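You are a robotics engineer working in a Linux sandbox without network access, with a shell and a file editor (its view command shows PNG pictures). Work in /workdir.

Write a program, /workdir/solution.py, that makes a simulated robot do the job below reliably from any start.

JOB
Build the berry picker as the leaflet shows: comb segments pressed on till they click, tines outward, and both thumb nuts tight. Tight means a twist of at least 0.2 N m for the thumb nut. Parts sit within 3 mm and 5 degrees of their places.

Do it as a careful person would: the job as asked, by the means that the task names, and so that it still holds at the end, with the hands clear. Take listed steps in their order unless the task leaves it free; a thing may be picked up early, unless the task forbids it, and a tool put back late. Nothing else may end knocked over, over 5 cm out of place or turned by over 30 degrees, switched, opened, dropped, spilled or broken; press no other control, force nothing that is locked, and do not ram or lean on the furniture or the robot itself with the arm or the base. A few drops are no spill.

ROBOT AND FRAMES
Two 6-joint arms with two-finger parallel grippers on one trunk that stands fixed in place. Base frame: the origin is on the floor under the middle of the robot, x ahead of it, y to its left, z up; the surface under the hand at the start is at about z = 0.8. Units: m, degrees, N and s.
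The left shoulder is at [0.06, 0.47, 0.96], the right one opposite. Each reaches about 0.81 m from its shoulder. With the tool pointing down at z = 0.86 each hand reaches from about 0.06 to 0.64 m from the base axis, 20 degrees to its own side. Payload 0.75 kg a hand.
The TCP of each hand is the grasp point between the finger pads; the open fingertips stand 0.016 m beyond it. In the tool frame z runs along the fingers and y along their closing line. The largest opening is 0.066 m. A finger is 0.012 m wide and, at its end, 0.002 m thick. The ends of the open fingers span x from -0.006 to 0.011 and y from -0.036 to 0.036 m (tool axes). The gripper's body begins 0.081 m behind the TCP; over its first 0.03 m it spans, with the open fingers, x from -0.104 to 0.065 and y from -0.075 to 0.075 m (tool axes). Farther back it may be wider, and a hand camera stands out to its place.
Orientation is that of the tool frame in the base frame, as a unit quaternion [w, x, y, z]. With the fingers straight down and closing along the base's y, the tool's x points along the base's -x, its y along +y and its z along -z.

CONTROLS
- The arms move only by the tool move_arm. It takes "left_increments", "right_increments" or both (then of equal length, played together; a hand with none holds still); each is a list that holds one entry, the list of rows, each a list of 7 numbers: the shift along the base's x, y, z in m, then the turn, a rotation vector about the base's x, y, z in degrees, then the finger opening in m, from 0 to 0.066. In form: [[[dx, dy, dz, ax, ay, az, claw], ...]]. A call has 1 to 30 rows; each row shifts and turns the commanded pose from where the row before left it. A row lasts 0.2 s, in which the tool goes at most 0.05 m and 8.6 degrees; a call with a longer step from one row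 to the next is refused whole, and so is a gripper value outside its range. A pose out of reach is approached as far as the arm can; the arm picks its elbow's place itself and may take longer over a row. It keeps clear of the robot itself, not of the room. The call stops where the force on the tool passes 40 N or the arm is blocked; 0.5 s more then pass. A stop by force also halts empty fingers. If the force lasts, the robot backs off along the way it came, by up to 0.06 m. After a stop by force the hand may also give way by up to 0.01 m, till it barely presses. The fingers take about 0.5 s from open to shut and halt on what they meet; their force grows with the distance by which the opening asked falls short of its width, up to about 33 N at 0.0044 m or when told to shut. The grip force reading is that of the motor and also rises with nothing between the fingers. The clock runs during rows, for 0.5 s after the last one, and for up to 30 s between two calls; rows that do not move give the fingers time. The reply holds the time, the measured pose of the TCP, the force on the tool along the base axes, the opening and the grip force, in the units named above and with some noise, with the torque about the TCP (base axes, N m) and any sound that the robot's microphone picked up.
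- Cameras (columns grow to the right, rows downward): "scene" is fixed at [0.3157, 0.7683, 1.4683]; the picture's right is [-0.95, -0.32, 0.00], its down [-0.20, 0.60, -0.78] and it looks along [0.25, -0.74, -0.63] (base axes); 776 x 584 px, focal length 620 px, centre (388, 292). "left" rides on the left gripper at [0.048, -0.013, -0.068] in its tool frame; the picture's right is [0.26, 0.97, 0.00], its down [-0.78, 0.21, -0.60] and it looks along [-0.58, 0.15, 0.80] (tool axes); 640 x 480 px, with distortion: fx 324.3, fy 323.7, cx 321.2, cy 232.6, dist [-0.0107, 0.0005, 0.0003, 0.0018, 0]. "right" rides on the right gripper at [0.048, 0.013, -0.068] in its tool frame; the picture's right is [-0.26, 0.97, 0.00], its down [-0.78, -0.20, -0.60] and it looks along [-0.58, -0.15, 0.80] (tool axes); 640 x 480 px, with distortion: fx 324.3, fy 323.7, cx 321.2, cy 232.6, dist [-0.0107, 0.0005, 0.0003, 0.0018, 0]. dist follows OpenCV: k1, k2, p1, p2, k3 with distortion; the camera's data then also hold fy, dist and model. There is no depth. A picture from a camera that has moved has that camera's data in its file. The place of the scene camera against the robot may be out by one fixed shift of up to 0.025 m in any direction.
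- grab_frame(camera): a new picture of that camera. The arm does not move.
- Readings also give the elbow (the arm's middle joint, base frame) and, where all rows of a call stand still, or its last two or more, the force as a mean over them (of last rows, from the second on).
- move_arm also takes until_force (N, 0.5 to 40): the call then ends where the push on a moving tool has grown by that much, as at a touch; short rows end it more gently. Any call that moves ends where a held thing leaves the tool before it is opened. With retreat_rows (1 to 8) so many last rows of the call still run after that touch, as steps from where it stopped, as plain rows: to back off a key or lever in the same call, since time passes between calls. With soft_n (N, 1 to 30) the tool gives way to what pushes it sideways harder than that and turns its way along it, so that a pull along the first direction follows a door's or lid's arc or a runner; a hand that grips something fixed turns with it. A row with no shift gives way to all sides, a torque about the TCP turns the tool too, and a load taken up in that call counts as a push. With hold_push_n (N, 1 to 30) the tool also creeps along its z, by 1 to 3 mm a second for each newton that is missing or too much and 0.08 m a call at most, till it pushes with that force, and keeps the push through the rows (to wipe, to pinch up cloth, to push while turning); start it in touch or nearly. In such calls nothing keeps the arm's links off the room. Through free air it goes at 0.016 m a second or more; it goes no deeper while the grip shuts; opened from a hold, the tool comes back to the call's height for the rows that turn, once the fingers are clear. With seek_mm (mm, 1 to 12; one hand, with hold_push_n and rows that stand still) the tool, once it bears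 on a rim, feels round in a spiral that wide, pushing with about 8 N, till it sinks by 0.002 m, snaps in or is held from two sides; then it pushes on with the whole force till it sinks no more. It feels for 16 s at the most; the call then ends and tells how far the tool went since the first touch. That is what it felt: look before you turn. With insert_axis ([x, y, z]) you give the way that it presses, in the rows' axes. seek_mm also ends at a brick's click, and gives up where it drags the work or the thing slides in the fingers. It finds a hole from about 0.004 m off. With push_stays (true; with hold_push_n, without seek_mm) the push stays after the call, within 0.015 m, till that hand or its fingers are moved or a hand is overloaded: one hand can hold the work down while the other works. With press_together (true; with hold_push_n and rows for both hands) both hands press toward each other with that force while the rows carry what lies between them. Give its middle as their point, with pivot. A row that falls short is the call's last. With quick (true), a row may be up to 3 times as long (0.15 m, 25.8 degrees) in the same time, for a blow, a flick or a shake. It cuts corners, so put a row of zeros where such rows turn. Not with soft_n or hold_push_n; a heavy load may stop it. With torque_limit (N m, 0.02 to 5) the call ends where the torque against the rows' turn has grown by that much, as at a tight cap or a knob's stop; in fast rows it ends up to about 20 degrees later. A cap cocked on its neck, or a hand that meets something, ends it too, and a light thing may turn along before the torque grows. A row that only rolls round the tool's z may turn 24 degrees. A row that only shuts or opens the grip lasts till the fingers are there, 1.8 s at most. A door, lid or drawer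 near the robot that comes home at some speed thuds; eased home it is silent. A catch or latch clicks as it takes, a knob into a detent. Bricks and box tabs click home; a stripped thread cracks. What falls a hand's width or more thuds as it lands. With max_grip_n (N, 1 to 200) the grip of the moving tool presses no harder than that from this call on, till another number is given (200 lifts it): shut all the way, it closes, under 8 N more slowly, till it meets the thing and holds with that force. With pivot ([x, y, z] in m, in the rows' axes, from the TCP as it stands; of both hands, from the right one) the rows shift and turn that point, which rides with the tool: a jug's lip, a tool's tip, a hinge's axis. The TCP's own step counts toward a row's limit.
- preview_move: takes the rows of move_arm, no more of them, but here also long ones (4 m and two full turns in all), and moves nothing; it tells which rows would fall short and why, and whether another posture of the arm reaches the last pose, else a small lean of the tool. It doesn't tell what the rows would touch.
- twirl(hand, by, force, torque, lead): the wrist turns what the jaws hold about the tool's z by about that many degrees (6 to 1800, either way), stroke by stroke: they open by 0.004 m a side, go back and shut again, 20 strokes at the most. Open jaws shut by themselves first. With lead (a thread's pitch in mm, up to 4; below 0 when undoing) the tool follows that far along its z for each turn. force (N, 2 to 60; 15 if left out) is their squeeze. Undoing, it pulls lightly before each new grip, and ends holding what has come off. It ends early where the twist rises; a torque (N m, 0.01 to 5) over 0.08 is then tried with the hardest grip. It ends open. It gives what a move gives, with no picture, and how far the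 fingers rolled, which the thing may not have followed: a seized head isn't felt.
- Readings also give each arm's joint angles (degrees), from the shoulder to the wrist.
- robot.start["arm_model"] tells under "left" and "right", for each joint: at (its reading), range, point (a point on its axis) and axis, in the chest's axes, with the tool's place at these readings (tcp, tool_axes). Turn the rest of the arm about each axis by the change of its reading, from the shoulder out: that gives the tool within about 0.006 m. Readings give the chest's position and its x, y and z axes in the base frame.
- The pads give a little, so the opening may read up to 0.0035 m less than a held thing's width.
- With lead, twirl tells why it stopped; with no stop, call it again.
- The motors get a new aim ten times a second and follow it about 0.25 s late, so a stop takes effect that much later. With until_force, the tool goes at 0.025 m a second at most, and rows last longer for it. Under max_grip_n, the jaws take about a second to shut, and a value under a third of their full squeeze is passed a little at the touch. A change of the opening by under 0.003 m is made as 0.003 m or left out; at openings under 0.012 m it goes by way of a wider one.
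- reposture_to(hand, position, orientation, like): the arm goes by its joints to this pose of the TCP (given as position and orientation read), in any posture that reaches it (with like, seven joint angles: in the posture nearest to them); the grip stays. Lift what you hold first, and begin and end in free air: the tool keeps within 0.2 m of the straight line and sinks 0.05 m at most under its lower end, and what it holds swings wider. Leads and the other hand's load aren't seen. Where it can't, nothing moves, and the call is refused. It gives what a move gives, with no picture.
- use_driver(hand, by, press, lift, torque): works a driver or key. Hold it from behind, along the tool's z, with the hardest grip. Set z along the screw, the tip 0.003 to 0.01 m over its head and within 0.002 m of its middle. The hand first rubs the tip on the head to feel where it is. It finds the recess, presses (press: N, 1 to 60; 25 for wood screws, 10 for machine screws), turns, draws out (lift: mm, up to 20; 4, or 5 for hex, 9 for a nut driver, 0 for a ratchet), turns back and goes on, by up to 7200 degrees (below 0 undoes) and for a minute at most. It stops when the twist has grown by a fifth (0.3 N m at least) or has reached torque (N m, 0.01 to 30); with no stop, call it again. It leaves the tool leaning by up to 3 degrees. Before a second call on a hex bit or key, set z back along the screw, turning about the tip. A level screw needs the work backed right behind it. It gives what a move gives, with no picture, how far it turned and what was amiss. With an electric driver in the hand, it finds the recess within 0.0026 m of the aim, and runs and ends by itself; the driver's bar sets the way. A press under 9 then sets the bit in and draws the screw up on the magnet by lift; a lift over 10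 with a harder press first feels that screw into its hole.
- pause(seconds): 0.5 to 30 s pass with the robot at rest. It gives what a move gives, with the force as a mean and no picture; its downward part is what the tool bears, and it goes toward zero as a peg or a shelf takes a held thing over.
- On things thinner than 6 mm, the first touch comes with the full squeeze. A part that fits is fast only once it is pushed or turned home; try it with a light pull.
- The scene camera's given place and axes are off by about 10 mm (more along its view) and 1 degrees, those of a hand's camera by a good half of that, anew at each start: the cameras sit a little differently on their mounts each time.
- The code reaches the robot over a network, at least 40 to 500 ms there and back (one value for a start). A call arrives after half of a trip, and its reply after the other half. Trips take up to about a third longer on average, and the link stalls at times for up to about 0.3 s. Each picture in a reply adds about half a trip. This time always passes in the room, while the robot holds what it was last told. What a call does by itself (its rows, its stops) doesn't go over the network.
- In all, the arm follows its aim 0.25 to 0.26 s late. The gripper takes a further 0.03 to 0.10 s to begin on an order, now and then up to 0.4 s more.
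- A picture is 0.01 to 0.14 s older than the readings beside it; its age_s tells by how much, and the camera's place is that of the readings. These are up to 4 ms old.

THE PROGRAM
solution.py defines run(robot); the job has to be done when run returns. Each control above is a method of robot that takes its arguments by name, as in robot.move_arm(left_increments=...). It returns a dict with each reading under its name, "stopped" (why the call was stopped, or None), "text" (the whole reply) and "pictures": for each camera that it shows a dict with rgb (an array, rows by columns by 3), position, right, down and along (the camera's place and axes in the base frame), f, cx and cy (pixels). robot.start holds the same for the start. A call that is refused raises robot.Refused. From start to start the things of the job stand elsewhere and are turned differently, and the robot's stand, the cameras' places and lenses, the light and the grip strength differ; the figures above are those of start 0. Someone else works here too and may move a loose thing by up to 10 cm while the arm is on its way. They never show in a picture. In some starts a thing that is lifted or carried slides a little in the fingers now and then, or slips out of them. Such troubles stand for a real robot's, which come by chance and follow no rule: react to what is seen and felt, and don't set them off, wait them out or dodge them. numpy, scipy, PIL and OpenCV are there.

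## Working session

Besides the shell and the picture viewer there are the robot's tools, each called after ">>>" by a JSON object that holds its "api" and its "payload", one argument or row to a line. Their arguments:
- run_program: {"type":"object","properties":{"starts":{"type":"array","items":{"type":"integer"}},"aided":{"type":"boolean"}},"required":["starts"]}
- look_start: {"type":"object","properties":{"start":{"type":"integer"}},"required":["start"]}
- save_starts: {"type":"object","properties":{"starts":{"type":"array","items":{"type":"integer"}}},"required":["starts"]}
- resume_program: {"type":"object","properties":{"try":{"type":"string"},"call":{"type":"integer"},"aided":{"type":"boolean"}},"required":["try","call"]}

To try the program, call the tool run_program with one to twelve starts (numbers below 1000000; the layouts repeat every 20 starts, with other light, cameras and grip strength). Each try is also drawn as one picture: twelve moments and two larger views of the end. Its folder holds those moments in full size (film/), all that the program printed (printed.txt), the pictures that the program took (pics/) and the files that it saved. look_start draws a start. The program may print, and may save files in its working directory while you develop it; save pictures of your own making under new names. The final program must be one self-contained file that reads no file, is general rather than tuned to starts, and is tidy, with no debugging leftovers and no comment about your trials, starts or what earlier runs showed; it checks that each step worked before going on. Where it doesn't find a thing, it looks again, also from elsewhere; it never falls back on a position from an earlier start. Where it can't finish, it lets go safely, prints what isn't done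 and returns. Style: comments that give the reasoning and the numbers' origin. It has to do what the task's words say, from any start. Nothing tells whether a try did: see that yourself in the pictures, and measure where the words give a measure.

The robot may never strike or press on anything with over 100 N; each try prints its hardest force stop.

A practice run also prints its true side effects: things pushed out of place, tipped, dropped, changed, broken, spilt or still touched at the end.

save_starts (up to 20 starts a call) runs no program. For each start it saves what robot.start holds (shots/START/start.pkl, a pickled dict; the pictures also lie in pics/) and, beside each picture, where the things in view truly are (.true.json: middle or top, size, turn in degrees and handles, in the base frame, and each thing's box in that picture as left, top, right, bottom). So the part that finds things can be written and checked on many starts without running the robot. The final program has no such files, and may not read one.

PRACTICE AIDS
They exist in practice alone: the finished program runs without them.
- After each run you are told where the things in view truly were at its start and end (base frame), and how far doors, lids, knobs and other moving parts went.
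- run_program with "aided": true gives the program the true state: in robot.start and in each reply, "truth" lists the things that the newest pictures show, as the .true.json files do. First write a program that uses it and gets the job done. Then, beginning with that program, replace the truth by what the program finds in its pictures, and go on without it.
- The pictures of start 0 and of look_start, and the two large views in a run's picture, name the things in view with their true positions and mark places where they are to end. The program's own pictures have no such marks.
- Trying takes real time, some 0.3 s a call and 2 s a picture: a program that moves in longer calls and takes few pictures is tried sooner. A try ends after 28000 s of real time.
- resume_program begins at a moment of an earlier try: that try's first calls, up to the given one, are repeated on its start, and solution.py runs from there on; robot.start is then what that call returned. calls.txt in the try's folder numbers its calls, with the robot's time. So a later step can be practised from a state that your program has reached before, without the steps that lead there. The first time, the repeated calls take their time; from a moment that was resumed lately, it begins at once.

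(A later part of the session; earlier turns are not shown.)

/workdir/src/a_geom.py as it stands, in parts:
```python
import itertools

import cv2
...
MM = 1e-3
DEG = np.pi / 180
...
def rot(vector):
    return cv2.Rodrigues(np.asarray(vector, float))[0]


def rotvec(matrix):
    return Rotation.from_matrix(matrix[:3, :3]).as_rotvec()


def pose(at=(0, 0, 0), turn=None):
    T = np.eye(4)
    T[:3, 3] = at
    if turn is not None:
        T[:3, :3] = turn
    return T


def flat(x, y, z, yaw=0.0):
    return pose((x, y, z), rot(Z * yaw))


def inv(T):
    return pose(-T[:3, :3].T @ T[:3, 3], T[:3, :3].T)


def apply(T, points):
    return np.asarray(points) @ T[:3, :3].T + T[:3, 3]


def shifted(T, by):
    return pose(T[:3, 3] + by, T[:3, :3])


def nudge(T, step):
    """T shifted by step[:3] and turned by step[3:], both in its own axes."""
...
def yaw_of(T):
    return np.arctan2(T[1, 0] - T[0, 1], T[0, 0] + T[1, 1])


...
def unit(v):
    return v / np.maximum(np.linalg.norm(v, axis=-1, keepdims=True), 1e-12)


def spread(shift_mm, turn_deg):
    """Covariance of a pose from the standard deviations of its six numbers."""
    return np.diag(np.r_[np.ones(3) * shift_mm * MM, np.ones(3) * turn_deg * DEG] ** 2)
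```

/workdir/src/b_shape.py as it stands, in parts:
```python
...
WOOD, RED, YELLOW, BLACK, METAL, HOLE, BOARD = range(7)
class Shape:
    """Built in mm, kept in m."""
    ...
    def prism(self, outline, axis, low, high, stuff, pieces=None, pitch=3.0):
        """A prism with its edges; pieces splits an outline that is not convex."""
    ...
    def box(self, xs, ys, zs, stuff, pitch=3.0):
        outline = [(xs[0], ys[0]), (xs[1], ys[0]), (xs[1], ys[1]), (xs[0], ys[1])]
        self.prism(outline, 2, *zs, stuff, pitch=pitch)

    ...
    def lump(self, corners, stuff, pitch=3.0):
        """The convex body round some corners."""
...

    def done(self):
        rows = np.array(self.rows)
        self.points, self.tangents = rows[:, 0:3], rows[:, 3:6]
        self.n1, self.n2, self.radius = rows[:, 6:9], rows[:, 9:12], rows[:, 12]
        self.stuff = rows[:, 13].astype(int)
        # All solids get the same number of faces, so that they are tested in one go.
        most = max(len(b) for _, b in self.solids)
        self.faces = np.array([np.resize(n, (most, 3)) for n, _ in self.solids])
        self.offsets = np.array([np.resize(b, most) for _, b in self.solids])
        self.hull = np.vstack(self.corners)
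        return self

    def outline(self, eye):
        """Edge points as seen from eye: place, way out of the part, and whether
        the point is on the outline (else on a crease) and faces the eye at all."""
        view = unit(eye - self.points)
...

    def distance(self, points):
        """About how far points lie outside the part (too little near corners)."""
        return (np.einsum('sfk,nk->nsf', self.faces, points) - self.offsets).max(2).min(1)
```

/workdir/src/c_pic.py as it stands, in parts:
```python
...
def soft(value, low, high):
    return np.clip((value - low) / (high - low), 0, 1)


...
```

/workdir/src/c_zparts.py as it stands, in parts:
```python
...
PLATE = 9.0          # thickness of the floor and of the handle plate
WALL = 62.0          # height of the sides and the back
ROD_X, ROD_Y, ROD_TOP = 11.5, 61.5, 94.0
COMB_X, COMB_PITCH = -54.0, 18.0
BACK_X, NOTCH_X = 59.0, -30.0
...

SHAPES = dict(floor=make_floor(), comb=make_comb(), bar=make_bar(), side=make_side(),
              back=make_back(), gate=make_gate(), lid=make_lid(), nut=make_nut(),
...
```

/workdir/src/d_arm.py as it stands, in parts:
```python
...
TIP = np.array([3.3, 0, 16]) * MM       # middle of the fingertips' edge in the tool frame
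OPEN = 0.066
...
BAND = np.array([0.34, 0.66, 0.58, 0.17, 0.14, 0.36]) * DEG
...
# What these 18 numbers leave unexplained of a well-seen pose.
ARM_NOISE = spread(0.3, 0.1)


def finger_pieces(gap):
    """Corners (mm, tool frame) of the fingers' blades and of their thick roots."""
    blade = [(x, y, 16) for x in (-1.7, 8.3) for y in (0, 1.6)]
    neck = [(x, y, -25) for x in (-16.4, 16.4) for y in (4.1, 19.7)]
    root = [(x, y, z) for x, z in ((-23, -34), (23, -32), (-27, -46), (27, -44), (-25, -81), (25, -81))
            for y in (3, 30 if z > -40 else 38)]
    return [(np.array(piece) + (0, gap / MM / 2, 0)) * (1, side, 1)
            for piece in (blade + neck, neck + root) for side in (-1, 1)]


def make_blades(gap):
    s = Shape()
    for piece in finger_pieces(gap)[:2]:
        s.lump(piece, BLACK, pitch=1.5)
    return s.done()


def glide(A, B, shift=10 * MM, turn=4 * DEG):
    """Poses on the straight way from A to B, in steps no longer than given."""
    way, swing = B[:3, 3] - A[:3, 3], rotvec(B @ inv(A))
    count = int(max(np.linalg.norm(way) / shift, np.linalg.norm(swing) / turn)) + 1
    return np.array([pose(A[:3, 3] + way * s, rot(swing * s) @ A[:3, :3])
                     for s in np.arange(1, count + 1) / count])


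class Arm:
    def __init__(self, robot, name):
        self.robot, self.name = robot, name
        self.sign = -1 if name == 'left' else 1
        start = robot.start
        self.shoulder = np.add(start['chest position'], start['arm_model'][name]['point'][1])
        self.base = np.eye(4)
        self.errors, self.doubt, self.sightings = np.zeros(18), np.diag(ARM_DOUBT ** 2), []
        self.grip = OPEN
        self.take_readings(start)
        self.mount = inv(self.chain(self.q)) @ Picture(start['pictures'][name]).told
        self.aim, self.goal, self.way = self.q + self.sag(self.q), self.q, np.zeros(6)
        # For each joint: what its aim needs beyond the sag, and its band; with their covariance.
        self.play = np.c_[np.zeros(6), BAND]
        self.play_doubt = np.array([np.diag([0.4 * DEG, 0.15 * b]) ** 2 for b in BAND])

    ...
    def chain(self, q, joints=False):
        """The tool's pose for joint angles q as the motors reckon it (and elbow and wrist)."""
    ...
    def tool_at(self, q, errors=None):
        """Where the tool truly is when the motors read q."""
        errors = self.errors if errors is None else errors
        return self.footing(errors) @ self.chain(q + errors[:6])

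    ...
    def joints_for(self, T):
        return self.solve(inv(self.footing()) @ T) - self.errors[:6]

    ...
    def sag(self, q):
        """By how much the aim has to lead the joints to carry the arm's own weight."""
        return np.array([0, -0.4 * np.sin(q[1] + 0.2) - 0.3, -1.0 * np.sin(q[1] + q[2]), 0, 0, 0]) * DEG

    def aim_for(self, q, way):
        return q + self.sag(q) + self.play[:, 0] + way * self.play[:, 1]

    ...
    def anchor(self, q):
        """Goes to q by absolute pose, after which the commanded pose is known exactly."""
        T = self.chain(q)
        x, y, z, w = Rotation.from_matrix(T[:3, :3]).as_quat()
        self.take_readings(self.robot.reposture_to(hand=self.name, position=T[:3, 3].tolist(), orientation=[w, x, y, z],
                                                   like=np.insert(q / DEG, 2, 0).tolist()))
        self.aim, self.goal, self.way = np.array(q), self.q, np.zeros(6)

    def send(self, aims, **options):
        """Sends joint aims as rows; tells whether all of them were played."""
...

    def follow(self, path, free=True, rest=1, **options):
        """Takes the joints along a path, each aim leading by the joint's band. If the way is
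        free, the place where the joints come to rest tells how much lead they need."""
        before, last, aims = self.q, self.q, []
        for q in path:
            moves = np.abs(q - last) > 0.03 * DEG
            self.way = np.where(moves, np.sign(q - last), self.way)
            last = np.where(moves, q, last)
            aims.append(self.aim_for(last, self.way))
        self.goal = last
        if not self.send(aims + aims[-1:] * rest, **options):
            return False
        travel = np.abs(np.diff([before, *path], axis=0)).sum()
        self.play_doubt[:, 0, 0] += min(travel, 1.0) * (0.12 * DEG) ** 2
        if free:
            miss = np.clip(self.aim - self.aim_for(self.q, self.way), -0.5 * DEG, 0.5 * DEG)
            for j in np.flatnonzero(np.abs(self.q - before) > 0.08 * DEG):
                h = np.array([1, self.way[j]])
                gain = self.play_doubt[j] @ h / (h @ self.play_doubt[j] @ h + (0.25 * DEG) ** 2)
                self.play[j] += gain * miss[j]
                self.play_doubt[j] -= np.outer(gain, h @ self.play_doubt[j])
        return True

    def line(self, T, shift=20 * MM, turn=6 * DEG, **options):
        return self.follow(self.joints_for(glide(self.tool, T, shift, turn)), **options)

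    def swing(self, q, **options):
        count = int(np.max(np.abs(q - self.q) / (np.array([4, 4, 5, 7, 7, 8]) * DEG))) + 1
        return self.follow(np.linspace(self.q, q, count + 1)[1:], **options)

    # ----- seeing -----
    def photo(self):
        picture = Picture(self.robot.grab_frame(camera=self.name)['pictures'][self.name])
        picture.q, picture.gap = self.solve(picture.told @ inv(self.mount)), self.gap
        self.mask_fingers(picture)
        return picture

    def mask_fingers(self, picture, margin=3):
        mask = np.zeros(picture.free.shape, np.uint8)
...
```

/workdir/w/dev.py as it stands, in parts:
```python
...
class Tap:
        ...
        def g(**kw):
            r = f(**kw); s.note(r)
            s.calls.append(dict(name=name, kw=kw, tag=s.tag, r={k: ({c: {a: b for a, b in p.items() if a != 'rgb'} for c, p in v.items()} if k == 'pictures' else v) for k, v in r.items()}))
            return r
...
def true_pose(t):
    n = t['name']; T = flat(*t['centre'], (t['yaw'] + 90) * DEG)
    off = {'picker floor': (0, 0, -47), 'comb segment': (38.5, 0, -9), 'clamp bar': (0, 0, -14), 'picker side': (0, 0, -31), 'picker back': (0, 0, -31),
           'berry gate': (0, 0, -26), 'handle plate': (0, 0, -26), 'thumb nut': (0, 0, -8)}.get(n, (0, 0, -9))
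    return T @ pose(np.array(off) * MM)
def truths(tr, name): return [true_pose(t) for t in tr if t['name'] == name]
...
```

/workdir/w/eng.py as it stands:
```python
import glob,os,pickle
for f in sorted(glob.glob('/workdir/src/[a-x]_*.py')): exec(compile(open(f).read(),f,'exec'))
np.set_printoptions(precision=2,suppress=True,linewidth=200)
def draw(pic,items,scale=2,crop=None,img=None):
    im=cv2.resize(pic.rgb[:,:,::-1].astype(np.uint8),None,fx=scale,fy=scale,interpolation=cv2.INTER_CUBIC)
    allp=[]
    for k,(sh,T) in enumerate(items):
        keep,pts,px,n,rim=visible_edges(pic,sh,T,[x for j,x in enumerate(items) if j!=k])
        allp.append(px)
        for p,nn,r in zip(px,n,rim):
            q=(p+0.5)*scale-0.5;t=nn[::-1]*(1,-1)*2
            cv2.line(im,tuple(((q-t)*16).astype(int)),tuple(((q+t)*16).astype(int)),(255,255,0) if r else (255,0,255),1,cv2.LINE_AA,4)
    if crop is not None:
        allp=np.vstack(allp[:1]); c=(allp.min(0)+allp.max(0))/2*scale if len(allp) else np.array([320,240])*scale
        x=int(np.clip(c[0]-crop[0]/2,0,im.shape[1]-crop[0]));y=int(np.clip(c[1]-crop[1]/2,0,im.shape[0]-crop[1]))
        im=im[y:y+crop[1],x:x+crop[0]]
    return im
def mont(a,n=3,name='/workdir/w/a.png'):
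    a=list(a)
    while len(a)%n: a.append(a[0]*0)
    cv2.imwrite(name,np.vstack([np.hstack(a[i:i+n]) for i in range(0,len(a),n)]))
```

```bash
cd /workdir && python - <<'E'
s=open('src/a_geom.py').read()
s=s.replace("import itertools\n","import functools\nimport itertools\n")
s=s.replace('''def shifted(T, by):
    return pose(T[:3, 3] + by, T[:3, :3])
''','''def shifted(T, by):
    moved = T.copy()
    moved[..., :3, 3] += by
    return moved
''')
open('src/a_geom.py','w').write(s)

s=open('src/b_shape.py').read()
s=s.replace('''    def done(self):
''','''    def add(self, other, T):
        rows = np.array(other.rows)
        turned = (rows[:, :12].reshape(-1, 4, 3) @ T[:3, :3].T).reshape(-1, 12)
        turned[:, :3] += T[:3, 3]
        self.rows += np.c_[turned, rows[:, 12:]].tolist()
        self.solids += [(n @ T[:3, :3].T, b + n @ T[:3, :3].T @ T[:3, 3]) for n, b in other.solids]
        self.corners += [apply(T, c) for c in other.corners]

    def done(self):
''')
s=s.replace('''        self.hull = np.vstack(self.corners)
''','''        self.hull = np.vstack(self.corners)
        self.probes = np.vstack([self.hull, (self.points + np.cross(self.tangents, (0.6, 0.64, 0.48))
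                                             * self.radius[:, None])[::2]])
        self.low, self.high = self.hull.min(0), self.hull.max(0)
        self.middle, self.span = (self.low + self.high) / 2, np.linalg.norm(self.high - self.low) / 2
''')
s=s.replace('''    def distance(self, points):
        """About how far points lie outside the part (too little near corners)."""
        return (np.einsum('sfk,nk->nsf', self.faces, points) - self.offsets).max(2).min(1)
''','''    def distance(self, points, far):
        """About how far the nearest of the points lies outside the part, up to far."""
        points = points[((points > self.low - far) & (points < self.high + far)).all(1)]
        return (self.faces @ points.T - self.offsets[..., None]).max(1).min(initial=far)


def clearance(a, A, b, B, far=20 * MM):
    """About how far shape a at pose A is from shape b at pose B, up to far."""
    D = inv(A) @ B
    if np.linalg.norm(apply(D, b.middle) - a.middle) > a.span + b.span + far:
        return far
    return min(a.distance(apply(D, b.probes), far), b.distance(apply(inv(D), a.probes), far))
''')
open('src/b_shape.py','w').write(s)

s=open('src/c_zparts.py').read()
s=s.replace('''SHAPES = dict(''','''def make_board():
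    """The work board, with its origin on top."""
    s = Shape()
    s.box((-210, 210), (-380, 380), (-15, 0), BOARD, pitch=12)
    return s.done()


def make_surroundings():
    """What stands round the board and is tall: a grow bag off its left end, the leaflet behind."""
    s = Shape()
    angles = np.arange(20) * np.pi / 10
    s.prism(np.c_[np.cos(angles), np.sin(angles)] * 172 + (-16, 581), 2, -15, 235, BLACK, pitch=25)
    s.box((235, 400), (-500, 500), (-15, 400), BLACK, pitch=100)
    return s.done()


SHAPES = dict(board=make_board(), surroundings=make_surroundings(),
              ''')
s+='''
# Where the parts belong on the floor, in the leaflet's order.
SEATS = dict(comb=[(COMB_X, (i - 2.5) * COMB_PITCH, PLATE) for i in range(6)],
             bar=[(COMB_X, 0, PLATE)],
             side=[(0, ROD_Y, PLATE), (0, -ROD_Y, PLATE)],
             back=[(BACK_X, 0, PLATE)],
             gate=[(NOTCH_X, 0, PLATE + 53 + 3.9 - 48)],
             lid=[(ROD_X, 0, PLATE + WALL)],
             nut=[(ROD_X, ROD_Y, 2 * PLATE + WALL), (ROD_X, -ROD_Y, 2 * PLATE + WALL)])
# How far above its seat a part passes its neighbours or meets its studs, pegs or rods.
ENTRIES = dict(comb=(18, 10), bar=(18, 14), side=(85, 14), back=(62, 14), gate=(53, 9), lid=(23,), nut=(14,))
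# How many turns about its z leave a part looking the same.
SYMMETRY = dict(comb=1, side=1, bar=2, back=2, gate=2, lid=2, nut=24)
'''
open('src/c_zparts.py','w').write(s)

s=open('src/d_arm.py').read()
a=s.index("    root = [(x, y, z) for x, z in");b=s.index("    return [(np.array(piece)")
s=s[:a]+"    root = [(x, y, z) for x in (-26, 26) for y in (4.1, 30) for z in (-43, -81)]\n"+s[b:]
s=s.replace('''def make_blades(gap):
    s = Shape()
    for piece in finger_pieces(gap)[:2]:
        s.lump(piece, BLACK, pitch=1.5)
    return s.done()
''','''def make_blades(gap):
    s = Shape()
    for piece in finger_pieces(gap)[:2]:
        s.lump(piece, BLACK, pitch=1.5)
    return s.done()


@functools.lru_cache(None)
def make_hand(gap):
    """All that rides with the tool, as one hand's camera shows the other hand."""
    s = Shape()
    for piece in finger_pieces(gap):
        s.lump(piece, BLACK, pitch=4)
    s.box((-30, 27), (-75, 75), (-102, -81), BLACK, 8)       # the fingers' rail
    s.box((27, 64), (-25, 25), (-88, -60), BLACK, 8)         # the camera on its stalk
    s.box((-104, -30), (-23, 23), (-135, -97), BLACK, 8)     # the bracket opposite
    s.box((-32, 32), (-32, 32), (-230, -102), BLACK, 15)     # the wrist
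    return s.done()
''')
a=s.index("    def follow(self");b=s.index("    # ----- seeing -----")
s=s[:a]+'''    def jacobian(self, q, point=(0, 0, 0)):
        """How a point of the tool shifts and the tool turns, in the work frame, with each joint."""
        here = self.tool_at(q)
        near = [self.tool_at(q + step) for step in np.eye(6) * 1e-5]
        return np.array([np.r_[apply(T, point) - apply(here, point), rotvec(T @ inv(here))] for T in near]).T / 1e-5

    def follow(self, path, free=True, rest=1, **options):
        """Takes the joints along a path, each aim leading by the joint's band. If the way is
        free, the place where the joints come to rest tells how much lead they need."""
        before, last, aims = self.q, self.q, []
        for q in path:
            moves = np.abs(q - last) > 0.04 * DEG
            self.way = np.where(moves, np.sign(q - last), self.way)
            last = np.where(moves, q, last)
            aims.append(self.aim_for(last, self.way))
        if not self.send(aims + aims[-1:] * rest, **options):
            return False
        travel = np.abs(np.diff([before, *path], axis=0))[:, :5].sum()
        self.play_doubt[:, 0, 0] += min(travel, 0.5) * (0.4 * BAND) ** 2
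        if free:
            back = np.linalg.inv(self.jacobian(self.q))
            scatter = np.diag(back @ AIM_NOISE @ back.T)
            miss = np.clip(self.aim - self.aim_for(self.q, self.way), -0.7 * DEG, 0.7 * DEG)
            for j in np.flatnonzero(np.abs(self.q - before) > 0.08 * DEG):
                h = np.array([1, self.way[j]])
                gain = self.play_doubt[j] @ h / (h @ self.play_doubt[j] @ h + scatter[j])
                self.play[j] += gain * miss[j]
                self.play_doubt[j] -= np.outer(gain, h @ self.play_doubt[j])
        return True

    def line(self, T, shift=15 * MM, turn=6 * DEG, **options):
        return self.follow(self.joints_for(glide(self.tool, T, shift, turn)), **options)

    def swing(self, q, **options):
        return self.follow(joint_line(self.q, q), **options)

    def trim(self, T, point):
        """A last small step toward T, for the sake of one point of the tool. A heavy joint that
        would have to turn back stays where it is if the wrist can make up for it."""
        weights = 1 / np.r_[0.2 * MM, 0.2 * MM, 0.8 * MM, 0.5 * DEG, 0.5 * DEG, 0.15 * DEG]
        J = self.jacobian(self.q, point) * weights[:, None]
        wanted = np.r_[apply(T, point) - apply(self.tool, point), rotvec(T @ inv(self.tool))] * weights
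        best = None
        for held in itertools.product((False, True), repeat=3):
            used = ~np.r_[held, False, False, False]
            step = np.zeros(6)
            step[used] = np.linalg.lstsq(J[:, used], wanted, rcond=None)[0]
            cost = ((J @ step - wanted) ** 2).sum() + 2.5 * (step * self.way < 0)[:3].sum() + 0.2 * used.sum()
            if best is None or cost < best[0]:
                best = cost, step
        return self.follow([self.q + best[1]])

'''+s[b:]
s=s.replace('''ARM_NOISE = spread(0.3, 0.1)
''','''ARM_NOISE = spread(0.3, 0.1)
# How the commanded pose scatters when the same move is repeated.
AIM_NOISE = spread(0.5, 0.12)
''')
s=s.replace('''class Arm:''','''def joint_line(a, b):
    """Rows from a to b at about 0.2 m/s."""
    count = int(np.max(np.abs(b - a) / (np.array([4, 4, 5, 7, 7, 8]) * DEG))) + 1
    return list(np.linspace(a, b, count + 1)[1:])


class Arm:''')
s=s.replace("self.aim, self.goal, self.way = self.q + self.sag(self.q), self.q, np.zeros(6)","self.aim, self.way = self.q + self.sag(self.q), np.zeros(6)")
s=s.replace("self.aim, self.goal, self.way = np.array(q), self.q, np.zeros(6)","self.aim, self.way = np.array(q), np.zeros(6)")
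s=s.replace("        self.grip = OPEN\n","        self.grip, self.load, self.hold = OPEN, None, None\n")
open('src/d_arm.py','w').write(s)
E
cat > src/e_plan.py <<'E'

# ---------------------------------------------------------------------------
# Planning: which hand takes a part how, and which way it goes.
# ---------------------------------------------------------------------------
class Part:
    def __init__(self, kind, T):
        self.kind, self.shape, self.T = kind, SHAPES[kind], T
        self.seat = None        # its pose on the floor, once it is built in


# Places to pinch, in mm: the closing axis, the width there, a point midway between the pads,
# how far the fingertips reach past that point, and a price for being off the part's middle.
# The tips stay above a comb's tines and above the bar's underside, where the combs will be.
PINCHES = dict(
    comb=[(X, 22, (0, 0, 12.5), 5, 0), (Y, 17, (0, 0, 9), 5, 0.3)],
    bar=[(X, 19.6, (0, y, 25), 4, (y / 40) ** 2) for y in (-40, -20, 0, 20, 40)],
    side=[(Y, 13, (x, 0, z), 10, ((x - 5) / 45) ** 2) for x, z in ((-45, 43), (-12, 51), (0, 51), (28, 51))],
    back=[(X, 12, (0, y, 51), 10, (y / 35) ** 2) for y in (-30, -15, 0, 15, 30)],
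    gate=[(X, 7.8, (0, y, 48), 12, (y / 35) ** 2) for y in (-30, -15, 0, 15, 30)],
    lid=[(Y, 22, (x, 0, 41.5), 10, (x / 25) ** 2) for x in (-20, 0, 20)],
    nut=[(X, 26, (0, 0, 10), 6, 0)])
ELBOW_LEAST = 29 * DEG      # any straighter, and the elbow no longer follows its aim
TILT_MOST = 50 * DEG        # any more, and the camera or the bracket meets the board
TRAVEL_HEIGHT = 0.08        # over all that may lie about unseen; the racks' walls end at 68 mm


class Grasp:
    """A way to hold a part: the tool's pose in the part's frame."""

    def __init__(self, axis, width, point, depth, price, lean):
        along = rot(axis * lean) @ -Z
        turn = np.c_[np.cross(axis, along), axis, along]
        self.T = pose(np.array(point) * MM + along * depth * MM - turn @ TIP, turn)
        self.point, self.width, self.price = np.array(point) * MM, width * MM, price
        self.opening = round(self.width + 14 * MM, 3)


@functools.lru_cache(None)
def grasps_of(kind):
    """All grasps in which the hand does not run into the part itself."""
    grasps = [Grasp(side * axis, *rest, lean * DEG) for axis, *rest in PINCHES[kind] for side in (-1, 1)
              for lean in (*range(-45, 46, 5), *range(60, 301, 15))]
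    return [g for g in grasps if clearance(make_hand(g.opening), g.T, SHAPES[kind], np.eye(4)) > 3 * MM]


def twins(kind):
    return np.array([pose(turn=rot(Z * 2 * np.pi * i / SYMMETRY[kind])) for i in range(SYMMETRY[kind])])


def strain(arm, tools):
    """How ill a stack of tool poses suits an arm; inf if it cannot take them."""
    q = arm.joints_for(tools)
    tilt = np.arccos(np.clip(-tools[..., 2, 2], -1, 1))
    low = np.array([-100 * DEG, -60 * DEG, ELBOW_LEAST, -100 * DEG, 15 * DEG, -168 * DEG])
    high = np.array([100, 66, 145, 100, 121, 168]) * DEG
    cost = (tilt / (22 * DEG)) ** 2 + (np.maximum(50 * DEG - q[..., 2], 0) / (14 * DEG)) ** 2
    return np.where(((q > low) & (q < high)).all(-1) & (tilt < TILT_MOST), cost, np.inf)


def room(shape, T, parts):
    return min(clearance(shape, T, part.shape, part.T) for part in parts)


def arm_room(arm, q, gap, parts):
    """The least room round the hand and the forearm at joint angles q."""
    tool, elbow, wrist = arm.chain(q + arm.errors[:6], joints=True)
    footing = arm.footing()
    forearm = apply(footing, np.linspace(elbow, wrist, 8))
    tall = [p.shape.distance(apply(inv(p.T), forearm), 0.1) - 35 * MM for p in parts if p.kind == 'surroundings']
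    return min([room(make_hand(gap), footing @ tool, parts), *tall])


class Station:
    """A pose in which a part is picked up or put down, and the straight rise above it."""

    def __init__(self, kind, T, rise, parts):
        self.kind, self.T, self.rise, self.parts = kind, T, rise, parts
        self.known = {}

    def strains(self, arm):
        """For each grasp and each twin pose of the part."""
        tools = (self.T @ twins(self.kind))[None] @ np.array([g.T for g in grasps_of(self.kind)])[:, None]
        return np.maximum(strain(arm, tools), strain(arm, shifted(tools, Z * self.rise)))

    def best(self, arm, grasp, strains):
        """The least cost of a grasp here, tight places counted in, and the part's twin pose for it."""
        if (arm, grasp) not in self.known:
            best = np.inf, None
            for i in np.argsort(strains):
                if strains[i] >= best[0]:
                    break
                T = self.T @ twins(self.kind)[i]
                cost = strains[i] + self.tightness(arm, grasp, T @ grasp.T)
                if cost < best[0]:
                    best = cost, T
            self.known[arm, grasp] = best
        return self.known[arm, grasp]

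    def tightness(self, arm, grasp, tool):
        # The fingertips come near the board and the neighbours by design; the rest of the hand
        # is judged on the way down as well, where it wants more room.
        low = arm_room(arm, arm.joints_for(tool), grasp.opening, self.parts)
        if low < 0.3 * MM:
            return np.inf
        high = min(arm_room(arm, arm.joints_for(shifted(tool, Z * z)), grasp.opening, self.parts)
                   for z in np.linspace(10 * MM, self.rise, 3))
        return np.inf if high < 2.5 * MM else 0.3 * soft(low, 3 * MM, 0) + 2 * soft(high, 9 * MM, 2 * MM)


class Carry:
    """One hand takes a part from one pose to another."""

    def __init__(self, arm, grasp, start, end, cost):
        self.arm, self.grasp, self.start, self.end, self.cost = arm, grasp, start, end, cost


def plan_carry(arms, start, end, limit=np.inf):
    """The cheapest carry from one station to another, or None."""
    grasps, offers, best = grasps_of(start.kind), [], None
    for arm in arms:
        a, b = start.strains(arm), end.strains(arm)
        hopes = a.min(1) + b.min(1) + [g.price for g in grasps]
        offers += [(hopes[i], arm, grasps[i], a[i], b[i]) for i in np.flatnonzero(hopes < limit)]
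    for hope, arm, grasp, a, b in sorted(offers, key=lambda offer: offer[0]):
        if hope >= limit:
            break
        at_end, end_pose = end.best(arm, grasp, b)
        if at_end < limit:
            at_start, start_pose = start.best(arm, grasp, a)
            if at_start + at_end + grasp.price < limit:
                limit = at_start + at_end + grasp.price
                best = Carry(arm, grasp, start_pose, end_pose, limit)
    return best


def best_grasps(arms, station, most=6):
    """The few cheapest grasps of each arm at a station, as (cost, arm, grasp)."""
    grasps, found = grasps_of(station.kind), []
    for arm in arms:
        strains, own = station.strains(arm), []
        hopes = strains.min(1) + [g.price for g in grasps]
        for i in np.argsort(hopes):
            if len(own) >= most or np.isinf(hopes[i]):
                break
            cost = station.best(arm, grasps[i], strains[i])[0] + grasps[i].price
            if cost < np.inf:
                own.append((cost, arm, grasps[i]))
        found += own
    return found


def plan_stopover(arms, start, end, board, keep_off=(), limit=np.inf):
    """A carry to a free spot on the board from which a second carry gets to the end station
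    (if there is one). Returns the cost of both and the first carry."""
    kind, shape = start.kind, SHAPES[start.kind]
    spots = np.array([board @ flat(x, y, 0, yaw) for x in np.arange(-0.18, 0.15, 0.02)
                      for y in np.arange(-0.3, 0.31, 0.02) for yaw in np.arange(0, 2 * np.pi, 30 * DEG)])
    corners = (inv(board) @ spots)[:, :2] @ np.c_[shape.hull, np.ones(len(shape.hull))].T
    spots = spots[(np.abs(corners).max(2) < SHAPES['board'].high[:2] - 10 * MM).all(1)]
    middles = spots[:, :3, :3] @ shape.middle + spots[:, :3, 3]
    for part in [*start.parts, *keep_off]:
        if part.kind not in ('board', 'surroundings'):
            outside = np.abs(apply(inv(part.T), middles) - part.shape.middle) - (part.shape.high - part.shape.middle)
            free = outside[:, :2].max(1) > 25 * MM
            spots, middles = spots[free], middles[free]
    hopes = 1.5 * np.linalg.norm(middles - start.T[:3, 3], axis=1)
    for station in (start, end) if end else (start,):
        hopes = hopes + np.min([cost + strain(arm, shifted(spots @ grasp.T, Z * STOPOVER_RISE))
                                for cost, arm, grasp in best_grasps(arms, station)]
                               + [np.full(len(spots), np.inf)], axis=0)
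    best, tried = None, 0
    loose = [part for part in [*start.parts, *keep_off] if part.kind != 'board']
    for i in np.argsort(hopes):
        if hopes[i] >= limit or (tried >= 8 and best) or tried >= 60:
            break
        if room(shape, spots[i], loose) < 19 * MM:
            continue
        tried += 1
        stop = Station(kind, spots[i], STOPOVER_RISE, start.parts)
        first = plan_carry(arms, start, stop, limit)
        second = first and end and plan_carry(arms, stop, end, limit - first.cost)
        if first and (second or not end):
            limit, best = first.cost + (second.cost if end else 0), first
    return limit, best


STOPOVER_RISE = 30 * MM


def raised(arm, q, height):
    """Joint angles with the tool at least that high, drawn in as far as the reach demands."""
    T = arm.tool_at(q)
    if T[2, 3] >= height:
        return q
    T[2, 3] = height
    inward = unit((apply(arm.footing(), arm.shoulder) - T[:3, 3]) * (1, 1, 0))
    while arm.joints_for(T)[2] < min(q[2], 45 * DEG) - 0.1 * DEG:
        T = shifted(T, inward * 4 * MM)
    return arm.joints_for(T)


def plan_way(arm, goal, parts):
    """Rows of joint angles from where the arm is to the goal, as low as is safe; or None."""
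    gap = round(max(arm.gap, arm.grip), 3)
    riders = [(make_hand(gap), np.eye(4))] + ([(arm.load.shape, arm.hold)] if arm.load else [])
    corners = np.vstack([apply(T, shape.hull) for shape, T in riders])

    def room_at(q):
        tool = arm.tool_at(q)
        return min([arm_room(arm, q, gap, parts)] + [room(shape, tool @ T, parts) for shape, T in riders[1:]])

    ends = [(apply(arm.tool_at(q), corners), room_at(q)) for q in (arm.q, goal)]
    for height in (0, *np.arange(0.06, 0.37, 0.025)):
        stops = [arm.q, raised(arm, arm.q, height), raised(arm, goal, height), goal]
        legs = [joint_line(a, b) for a, b in zip(stops, stops[1:]) if a is not b]
        rows = [q for leg in legs for q in leg]
        for q in [q for a, b in zip([arm.q] + rows, rows) for q in np.linspace(a, b, 3)[1:]]:
            points = apply(arm.tool_at(q), corners)
            aside = [np.linalg.norm((points - there)[:, :2], axis=1).max() for there, _ in ends]
            # Near its ends a way need not have more room than they have.
            wanted = min(12 * MM, *[least - 1 * MM + 0.1 * far for far, (_, least) in zip(aside, ends)])
            if (min(aside) > 60 * MM and points[:, 2].min() < TRAVEL_HEIGHT) or room_at(q) < wanted:
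                break
        else:
            # The arm lags a quarter of a second, so it waits at the corners.
            return [q for leg in legs for q in leg + leg[-1:]][:-1]
    return None

E
cat > w/t18.py <<'E'
from eng import *
import json,sys,time
exec(open('/workdir/w/dev.py').read())
KIND={'comb segment':'comb','clamp bar':'bar','picker side':'side','picker back':'back','berry gate':'gate','handle plate':'lid','thumb nut':'nut','picker floor':'floor'}
def layout(i):
    T={}
    for c in ['scene','left','right']:
        for t in json.load(open(f'/workdir/shots/{i}/pics/000_{c}.true.json'))['things']: T[(t['name'],tuple(t['centre']))]=t
    F=truths(T.values(),'picker floor')[0]
    parts=[Part(KIND[t['name']],inv(F)@true_pose(t)) for t in T.values() if t['name'] in KIND]
    parts+=[Part('board',flat(.02,0,0)),Part('surroundings',flat(.02,0,0)),Part('side_rack',flat(.09,.25,0)),Part('back_rack',flat(.105,-.25,0))]
    return F,parts
if __name__=='__main__':
  class R: pass
  for i in map(int,sys.argv[1:]):
    F,parts=layout(i);r=R();r.start=pickle.load(open(f'../shots/{i}/start.pkl','rb'));arms=[Arm(r,'left'),Arm(r,'right')]
    for a in arms:a.base=inv(F)
    print('start',i,F[:2,3],{k:sum(p.kind==k for p in parts) for k in SEATS});t0=time.time()
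    for kind,seats in SEATS.items():
        for seat in (seats[::-1] if kind=='comb' and F[1,3]<0 else seats):
            S=pose(np.array(seat)*MM);best=(np.inf,);
            for p in [p for p in parts if p.kind==kind and p.seat is None]:
                oth=[x for x in parts if x is not p]
                a=Station(kind,p.T,.03,oth);b=Station(kind,S,(ENTRIES[kind][0]+6)*MM,[x for x in oth if x.seat is not None or x.kind not in SEATS])
                c=plan_carry(arms,a,b,best[0])
                if c: best=(c.cost,p,c,'direct')
                if best[0]>2.5:
                    cost,c=plan_stopover(arms,a,b,flat(.02,0,0),limit=best[0]-2.5)
                    if c: best=(cost+2.5,p,c,'relay')
            if len(best)==1: print('  ',kind,seat,'NONE');continue
            cost,p,c,how=best
            print('  %s %s %.1f %s %s lean %d pt'%(kind,seat[1],cost,how,c.arm.name,np.arccos(-c.grasp.T[2,2])/DEG),c.grasp.point/MM,(c.end[:2,3],round(yaw_of(c.end)/DEG)) if how=='relay' else '','t %.1f'%(time.time()-t0))
            p.T=S;p.seat=S
E
cd w; python t18.py 2 0 5
```

```text
start 2 [ 0.42 -0.04] {'comb': 6, 'bar': 1, 'side': 2, 'back': 1, 'gate': 1, 'lid': 1, 'nut': 2}
   comb (-54.0, 45.0, 9.0) NONE
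   comb (-54.0, 27.0, 9.0) NONE
   comb (-54.0, 9.0, 9.0) NONE
   comb (-54.0, -9.0, 9.0) NONE
   comb (-54.0, -27.0, 9.0) NONE
   comb (-54.0, -45.0, 9.0) NONE
  bar 0 0.0 direct right lean 0 pt [ 0.  0. 25.]  t 5.3
  side 61.5 1.2 direct left lean 14 pt [-12.   0.  51.]  t 5.4
  side -61.5 2.5 relay left lean 0 pt [ 0.  0. 51.] (array([-0.1 ,  0.06]), -90) t 5.6
  back 0 1.3 direct right lean 14 pt [  0. -15.  51.]  t 5.6
  gate 0 0.0 direct right lean 0 pt [ 0.  0. 48.]  t 5.7
  lid 0 0.5 direct right lean 10 pt [ 0.   0.  41.5]  t 5.8
  nut 61.5 0.5 direct left lean 10 pt [ 0.  0. 10.]  t 5.8
  nut -61.5 0.0 direct right lean 0 pt [ 0.  0. 10.]  t 5.9
start 0 [0.47 0.01] {'comb': 5, 'bar': 1, 'side': 2, 'back': 1, 'gate': 1, 'lid': 1, 'nut': 2}
   comb (-54.0, -45.0, 9.0) NONE
   comb (-54.0, -27.0, 9.0) NONE
   comb (-54.0, -9.0, 9.0) NONE
   comb (-54.0, 9.0, 9.0) NONE
   comb (-54.0, 27.0, 9.0) NONE
   comb (-54.0, 45.0, 9.0) NONE
  bar 0 0.4 direct right lean 4 pt [  0. -20.  25.]  t 4.6
  side 61.5 0.8 direct left lean 10 pt [-12.   0.  51.]  t 4.7
  side -61.5 3.6 relay left lean 0 pt [ 0.  0. 51.] (array([-0.14,  0.02]), 90) t 4.8
  back 0 8.3 direct right lean 35 pt [ 0. 30. 51.]  t 5.1
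  gate 0 1.5 direct right lean 14 pt [  0. -15.  48.]  t 5.1
  lid 0 5.0 direct right lean 29 pt [-20.    0.   41.5]  t 5.3
  nut 61.5 2.9 relay right lean 0 pt [ 0.  0. 10.] (array([-0.16, -0.08]), 180) t 6.1
  nut -61.5 0.9 direct right lean 14 pt [ 0.  0. 10.]  t 6.4
start 5 [ 0.53 -0.1 ] {'comb': 6, 'bar': 1, 'side': 2, 'back': 1, 'gate': 1, 'lid': 1, 'nut': 2}
   comb (-54.0, 45.0, 9.0) NONE
   comb (-54.0, 27.0, 9.0) NONE
   comb (-54.0, 9.0, 9.0) NONE
   comb (-54.0, -9.0, 9.0) NONE
   comb (-54.0, -27.0, 9.0) NONE
   comb (-54.0, -45.0, 9.0) NONE
  bar 0 0.0 direct right lean 0 pt [ 0.  0. 25.]  t 5.0
  side 61.5 8.6 relay left lean 14 pt [-12.   0.  51.] (array([-0.1 ,  0.16]), 0) t 5.3
   side (0, -61.5, 9.0) NONE
   back (59.0, 0, 9.0) NONE
  gate 0 0.4 direct right lean 4 pt [  0. -15.  48.]  t 5.6
  lid 0 1.8 direct right lean 14 pt [-20.    0.   41.5]  t 5.6
  nut 61.5 2.9 direct right lean 25 pt [ 0.  0. 10.]  t 6.5
  nut -61.5 4.4 relay left lean 14 pt [ 0.  0. 10.] (array([-0.16,  0.16]), -105) t 7.5
```

```bash
cd /workdir && python - <<'E'
s=open('src/e_plan.py').read()
s=s.replace("SHAPES[kind], np.eye(4)) > 3 * MM]","SHAPES[kind], np.eye(4)) > 1 * MM]")
s=s.replace("        self.T = pose(np.array(point) * MM + along * depth * MM - turn @ TIP, turn)\n",
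"""        depth -= 4 * abs(np.sin(lean))      # the tips' edge is 10 mm long, so its corner dips in a lean
        self.T = pose(np.array(point) * MM + along * depth * MM - turn @ TIP, turn)
""")
open('src/e_plan.py','w').write(s)
E
cd w; python t18.py `seq 0 19` > plan.txt; grep -c relay plan.txt; awk '/start/{s=$0} /NONE/{print s; print} {if($3>5 && $1!="start" && $0!~/NONE/) print substr(s,1,24), $0}' plan.txt; head -32 plan.txt
```

```text
42
start 0 [0.47 0.01] {'comb': 5, 'bar': 1, 'side': 2, 'back': 1, 'gate': 1, 'lid': 1, 'nut': 2}
   comb (-54.0, 45.0, 9.0) NONE
start 0 [0.47 0.01] {'co   back 0 7.9 direct right lean 35 pt [  0. -30.  51.]  t 1.0
start 1 [ 0.47 -0.1 ] {'   comb -45.0 5.3 direct right lean 29 pt [ 0.   0.  12.5]  t 4.1
start 1 [ 0.47 -0.1 ] {'comb': 6, 'bar': 1, 'side': 2, 'back': 1, 'gate': 1, 'lid': 1, 'nut': 2}
   nut (11.5, -61.5, 80.0) NONE
start 2 [ 0.42 -0.04] {'comb': 6, 'bar': 1, 'side': 2, 'back': 1, 'gate': 1, 'lid': 1, 'nut': 2}
   side (0, -61.5, 9.0) NONE
start 3 [ 0.42 -0.04] {'comb': 6, 'bar': 1, 'side': 2, 'back': 1, 'gate': 1, 'lid': 1, 'nut': 2}
   side (0, -61.5, 9.0) NONE
start 5 [ 0.53 -0.1 ] {'   comb -27.0 5.2 relay left lean 14 pt [0. 0. 9.] (array([-0.16,  0.1 ]), -150) t 3.5
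start 5 [ 0.53 -0.1 ] {'comb': 6, 'bar': 1, 'side': 2, 'back': 1, 'gate': 1, 'lid': 1, 'nut': 2}
   comb (-54.0, -45.0, 9.0) NONE
start 5 [ 0.53 -0.1 ] {'   side 61.5 7.1 relay left lean 14 pt [-12.   0.  51.] (array([-0.08,  0.16]), 30) t 4.0
start 5 [ 0.53 -0.1 ] {'   side -61.5 5.3 relay left lean 14 pt [-45.   0.  43.] (array([-0.12,  0.12]), 30) t 4.2
start 5 [ 0.53 -0.1 ] {'comb': 6, 'bar': 1, 'side': 2, 'back': 1, 'gate': 1, 'lid': 1, 'nut': 2}
   back (59.0, 0, 9.0) NONE
start 6 [0.42 0.06] {'co   lid 0 7.8 direct right lean 35 pt [-20.    0.   41.5]  t 1.5
start 7 [0.42 0.01] {'co   side -61.5 6.4 direct left lean 29 pt [-45.   0.  43.]  t 2.3
start 9 [ 0.42 -0.04] {'comb': 6, 'bar': 1, 'side': 2, 'back': 1, 'gate': 1, 'lid': 1, 'nut': 1}
   nut (11.5, -61.5, 80.0) NONE
start 10 [0.47 0.01] {'c   back 0 7.9 direct right lean 35 pt [  0. -30.  51.]  t 1.7
start 10 [0.47 0.01] {'comb': 6, 'bar': 1, 'side': 2, 'back': 1, 'gate': 1, 'lid': 1, 'nut': 2}
   nut (11.5, -61.5, 80.0) NONE
start 11 [ 0.42 -0.04] {'comb': 6, 'bar': 1, 'side': 2, 'back': 1, 'gate': 1, 'lid': 1, 'nut': 2}
   nut (11.5, -61.5, 80.0) NONE
start 12 [ 0.47 -0.04] {'comb': 6, 'bar': 1, 'side': 2, 'back': 1, 'gate': 1, 'lid': 1, 'nut': 2}
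   nut (11.5, -61.5, 80.0) NONE
start 13 [0.42 0.06] {'c   lid 0 7.8 direct right lean 35 pt [-20.    0.   41.5]  t 2.7
start 15 [0.47 0.06] {'c   back 0 9.8 relay right lean 19 pt [  0. -15.  51.] (array([-0.02, -0.14]), -120) t 1.1
start 15 [0.47 0.06] {'comb': 6, 'bar': 1, 'side': 2, 'back': 1, 'gate': 1, 'lid': 1, 'nut': 2}
   lid (11.5, 0, 71.0) NONE
start 16 [ 0.42 -0.04] {'comb': 6, 'bar': 1, 'side': 2, 'back': 1, 'gate': 1, 'lid': 1, 'nut': 2}
   side (0, -61.5, 9.0) NONE
start 17 [0.47 0.01] {'c   back 0 7.9 direct right lean 35 pt [  0. -30.  51.]  t 1.2
start 0 [0.47 0.01] {'comb': 5, 'bar': 1, 'side': 2, 'back': 1, 'gate': 1, 'lid': 1, 'nut': 2}
  comb -45.0 0.0 direct right lean 0 pt [ 0.   0.  12.5]  t 0.1
  comb -27.0 1.7 direct left lean 14 pt [ 0.   0.  12.5]  t 0.2
  comb -9.0 1.1 direct left lean 10 pt [ 0.   0.  12.5]  t 0.3
  comb 9.0 0.9 direct left lean 4 pt [ 0.   0.  12.5]  t 0.3
  comb 27.0 0.9 direct left lean 4 pt [ 0.   0.  12.5]  t 0.4
   comb (-54.0, 45.0, 9.0) NONE
  bar 0 0.4 direct right lean 4 pt [  0. -20.  25.]  t 0.5
  side 61.5 0.8 direct left lean 10 pt [-12.   0.  51.]  t 0.5
  side -61.5 4.2 relay left lean 0 pt [ 0.  0. 51.] (array([-0.12,  0.08]), 30) t 0.7
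  back 0 7.9 direct right lean 35 pt [  0. -30.  51.]  t 1.0
  gate 0 1.5 direct right lean 14 pt [  0. -15.  48.]  t 1.1
  lid 0 5.0 direct right lean 29 pt [-20.    0.   41.5]  t 1.4
  nut 61.5 3.5 direct left lean 25 pt [ 0.  0. 10.]  t 2.2
  nut -61.5 0.9 direct right lean 14 pt [ 0.  0. 10.]  t 2.4
start 1 [ 0.47 -0.1 ] {'comb': 6, 'bar': 1, 'side': 2, 'back': 1, 'gate': 1, 'lid': 1, 'nut': 2}
  comb 45.0 0.0 direct right lean 0 pt [ 0.   0.  12.5]  t 0.5
  comb 27.0 3.0 direct right lean 10 pt [ 0.   0.  12.5]  t 1.7
  comb 9.0 3.2 relay left lean 0 pt [ 0.   0.  12.5] (array([-0.16,  0.12]), -120) t 2.7
  comb -9.0 3.2 relay left lean 0 pt [ 0.   0.  12.5] (array([-0.16,  0.12]), -120) t 3.4
  comb -27.0 3.6 relay left lean 10 pt [ 0.   0.  12.5] (array([-0.16,  0.12]), -120) t 3.9
  comb -45.0 5.3 direct right lean 29 pt [ 0.   0.  12.5]  t 4.1
  bar 0 0.0 direct right lean 0 pt [ 0.  0. 25.]  t 4.1
  side 61.5 4.5 relay left lean 4 pt [ 0.  0. 51.] (array([-0.06,  0.14]), 30) t 4.5
  side -61.5 3.2 relay left lean 10 pt [-12.   0.  51.] (array([-0.12,  0.1 ]), 30) t 4.7
  back 0 2.0 direct right lean 14 pt [ 0. 30. 51.]  t 4.8
  gate 0 0.0 direct right lean 0 pt [ 0.  0. 48.]  t 4.8
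  lid 0 0.4 direct right lean 10 pt [ 0.   0.  41.5]  t 4.8
  nut 61.5 1.0 direct right lean 14 pt [ 0.  0. 10.]  t 4.8
   nut (11.5, -61.5, 80.0) NONE
start 2 [ 0.42 -0.04] {'comb': 6, 'bar': 1, 'side': 2, 'back': 1, 'gate': 1, 'lid': 1, 'nut': 2}
  comb 45.0 0.0 direct left lean 0 pt [ 0.   0.  12.5]  t 0.1
```

```bash
cd /workdir/w && cat > t19.py <<'E'
from t18 import *
class R: pass
i=int(sys.argv[1]);kind=sys.argv[2];k=int(sys.argv[3])
F,parts=layout(i);r=R();r.start=pickle.load(open(f'../shots/{i}/start.pkl','rb'));arms=[Arm(r,'left'),Arm(r,'right')]
for a in arms:a.base=inv(F)
for kk,seats in SEATS.items():
    if kk==kind:break
    for p,s in zip([p for p in parts if p.kind==kk],seats): p.T=p.seat=pose(np.array(s)*MM)
S=pose(np.array(SEATS[kind][k])*MM)
for p in [p for p in parts if p.kind==kind]:
    oth=[x for x in parts if x is not p];print(kind,p.T[:3,3],yaw_of(p.T)/DEG,(F@p.T)[:3,3])
    a=Station(kind,p.T,.03,oth);b=Station(kind,S,(ENTRIES[kind][0]+6)*MM,[x for x in oth if x.seat is not None or x.kind not in SEATS])
    for st in(a,b):
        print([(round(c,1),arm.name[0],round(np.arccos(-g.T[2,2])/DEG),g.point[:2]/MM) for c,arm,g in best_grasps(arms,st,3)],[st.strains(arm).min().round(1) for arm in arms])
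E
python t19.py 2 side 1;python t19.py 1 nut 1;python t19.py 10 nut 1;python t19.py 11 nut 1; python t19.py 15 lid 0; python t19.py 5 comb 0 | tail -18 | cut -c1-200
```

```text
side [0.08 0.28 0.01] 0.0 [0.51 0.23 0.82]
[(np.float64(0.0), 'l', 0, array([0., 0.])), (np.float64(0.0), 'l', 0, array([0., 0.])), (np.float64(0.1), 'l', 5, array([0., 0.]))] [np.float64(0.0), np.float64(inf)]
[(np.float64(0.0), 'r', 0, array([0., 0.])), (np.float64(0.0), 'r', 0, array([0., 0.])), (np.float64(0.1), 'r', 5, array([0., 0.]))] [np.float64(inf), np.float64(0.0)]
side [0.08 0.22 0.01] 0.0 [0.51 0.17 0.82]
[(np.float64(0.0), 'l', 0, array([0., 0.])), (np.float64(0.0), 'l', 0, array([0., 0.])), (np.float64(0.1), 'l', 5, array([0., 0.]))] [np.float64(0.0), np.float64(inf)]
[(np.float64(0.0), 'r', 0, array([0., 0.])), (np.float64(0.0), 'r', 0, array([0., 0.])), (np.float64(0.1), 'r', 5, array([0., 0.]))] [np.float64(inf), np.float64(0.0)]
nut [-0.15 -0.09  0.  ] -50.0 [ 0.33 -0.19  0.81]
[(np.float64(3.4), 'l', 40, array([0., 0.])), (np.float64(3.4), 'l', 40, array([0., 0.])), (np.float64(3.4), 'l', 40, array([0., 0.])), (np.float64(0.0), 'r', 0, array([0., 0.])), (np.float64(0.0), 'r', 0, array([0., 0.])), (np.float64(0.1), 'r', 5, array([0., 0.]))] [np.float64(3.4), np.float64(0.0)]
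[(np.float64(0.0), 'r', 0, array([0., 0.])), (np.float64(0.0), 'r', 0, array([0., 0.])), (np.float64(0.1), 'r', 5, array([0., 0.]))] [np.float64(inf), np.float64(0.0)]
nut [-0.12 -0.04  0.  ] 106.0 [ 0.36 -0.13  0.81]
[] [np.float64(1.9), np.float64(0.0)]
[(np.float64(0.0), 'r', 0, array([0., 0.])), (np.float64(0.0), 'r', 0, array([0., 0.])), (np.float64(0.1), 'r', 5, array([0., 0.]))] [np.float64(inf), np.float64(0.0)]
nut [-0.16 -0.2   0.  ] 150.0 [ 0.31 -0.2   0.81]
[(np.float64(3.4), 'l', 40, array([0., 0.])), (np.float64(3.4), 'l', 40, array([0., 0.])), (np.float64(3.5), 'l', 40, array([0., 0.])), (np.float64(0.0), 'r', 0, array([0., 0.])), (np.float64(0.0), 'r', 0, array([0., 0.])), (np.float64(0.1), 'r', 5, array([0., 0.]))] [np.float64(3.4), np.float64(0.0)]
[(np.float64(3.6), 'l', 30, array([0., 0.])), (np.float64(3.6), 'l', 30, array([0., 0.])), (np.float64(0.4), 'r', 10, array([0., 0.])), (np.float64(0.4), 'r', 10, array([0., 0.])), (np.float64(0.5), 'r', 15, array([0., 0.]))] [np.float64(2.5), np.float64(0.4)]
nut [-0.1  -0.03  0.  ] -130.0 [ 0.38 -0.02  0.81]
[] [np.float64(0.1), np.float64(0.0)]
[(np.float64(3.6), 'l', 30, array([0., 0.])), (np.float64(3.6), 'l', 30, array([0., 0.])), (np.float64(0.4), 'r', 10, array([0., 0.])), (np.float64(0.4), 'r', 10, array([0., 0.])), (np.float64(0.5), 'r', 15, array([0., 0.]))] [np.float64(2.5), np.float64(0.4)]
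nut [-0.1   0.06  0.  ] 101.0 [0.33 0.01 0.81]
[] [np.float64(0.0), np.float64(0.0)]
[(np.float64(0.0), 'r', 0, array([0., 0.])), (np.float64(0.0), 'r', 0, array([0., 0.])), (np.float64(0.1), 'r', 5, array([0., 0.]))] [np.float64(2.8), np.float64(0.0)]
nut [-0.05  0.15  0.  ] -104.0 [0.38 0.11 0.81]
[(np.float64(0.0), 'l', 0, array([0., 0.])), (np.float64(0.0), 'l', 0, array([0., 0.])), (np.float64(0.1), 'l', 5, array([0., 0.])), (np.float64(2.1), 'r', 25, array([0., 0.])), (np.float64(2.1), 'r', 25, array([0., 0.])), (np.float64(1.7), 'r', 25, array([0., 0.]))] [np.float64(0.0), np.float64(1.4)]
[(np.float64(0.0), 'r', 0, array([0., 0.])), (np.float64(0.0), 'r', 0, array([0., 0.])), (np.float64(0.1), 'r', 5, array([0., 0.]))] [np.float64(2.8), np.float64(0.0)]
lid [-0.09 -0.28 -0.  ] 0.0 [ 0.39 -0.23  0.81]
[(np.float64(0.0), 'r', 0, array([0., 0.])), (np.float64(0.0), 'r', 0, array([0., 0.])), (np.float64(0.1), 'r', 5, array([0., 0.]))] [np.float64(inf), np.float64(0.0)]
[(np.float64(0.9), 'l', 20, array([0., 0.])), (np.float64(0.9), 'l', 20, array([0., 0.])), (np.float64(1.0), 'l', 20, array([0., 0.]))] [np.float64(0.5), np.float64(inf)]
comb [-0.02  0.41 -0.01] 3.0 [0.5  0.31 0.8 ]
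[] [np.float64(0.0), np.float64(inf)]
[(np.float64(0.0), 'r', 0, array([0., 0.])), (np.float64(0.0), 'r', 0, array([0., 0.])), (np.float64(0.1), 'r', 5, array([0., 0.]))] [np.float64(inf), np.float64(0.0)]
comb [-0.07  0.2   0.  ] 0.0 [0.45 0.11 0.81]
[(np.float64(0.0), 'l', 0, array([0., 0.])), (np.float64(0.0), 'l', 0, array([0., 0.])), (np.float64(0.1), 'l', 5, array([0., 0.])), (np.float64(4.3), 'r', 40, array([0., 0.])), (np.float64(4.5), 'r',
[(np.float64(0.0), 'r', 0, array([0., 0.])), (np.float64(0.0), 'r', 0, array([0., 0.])), (np.float64(0.1), 'r', 5, array([0., 0.]))] [np.float64(inf), np.float64(0.0)]
comb [-0.15  0.38  0.  ] 60.99999999999999 [0.38 0.29 0.81]
[(np.float64(0.3), 'l', 0, array([0., 0.])), (np.float64(0.4), 'l', 5, array([0., 0.])), (np.float64(0.9), 'l', 5, array([0., 0.]))] [np.float64(0.0), np.float64(inf)]
[(np.float64(0.0), 'r', 0, array([0., 0.])), (np.float64(0.0), 'r', 0, array([0., 0.])), (np.float64(0.1), 'r', 5, array([0., 0.]))] [np.float64(inf), np.float64(0.0)]
comb [-0.14  0.04  0.  ] 66.0 [ 0.39 -0.05  0.81]
[(np.float64(0.5), 'l', 15, array([0., 0.])), (np.float64(0.6), 'l', 15, array([0., 0.])), (np.float64(0.8), 'l', 20, array([0., 0.])), (np.float64(0.0), 'r', 0, array([0., 0.])), (np.float64(0.0), 'r
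[(np.float64(0.0), 'r', 0, array([0., 0.])), (np.float64(0.0), 'r', 0, array([0., 0.])), (np.float64(0.1), 'r', 5, array([0., 0.]))] [np.float64(inf), np.float64(0.0)]
comb [-0.01  0.27  0.  ] -75.0 [0.52 0.17 0.81]
[(np.float64(0.6), 'l', 0, array([0., 0.])), (np.float64(0.0), 'l', 0, array([0., 0.])), (np.float64(1.2), 'l', 5, array([0., 0.]))] [np.float64(0.0), np.float64(inf)]
[(np.float64(0.0), 'r', 0, array([0., 0.])), (np.float64(0.0), 'r', 0, array([0., 0.])), (np.float64(0.1), 'r', 5, array([0., 0.]))] [np.float64(inf), np.float64(0.0)]
comb [-0.04  0.11  0.  ] 0.0 [0.48 0.02 0.81]
[(np.float64(0.8), 'l', 20, array([0., 0.])), (np.float64(0.9), 'l', 20, array([0., 0.])), (np.float64(1.0), 'l', 15, array([0., 0.])), (np.float64(2.5), 'r', 30, array([0., 0.])), (np.float64(2.7), '
[(np.float64(0.0), 'r', 0, array([0., 0.])), (np.float64(0.0), 'r', 0, array([0., 0.])), (np.float64(0.1), 'r', 5, array([0., 0.]))] [np.float64(inf), np.float64(0.0)]
```

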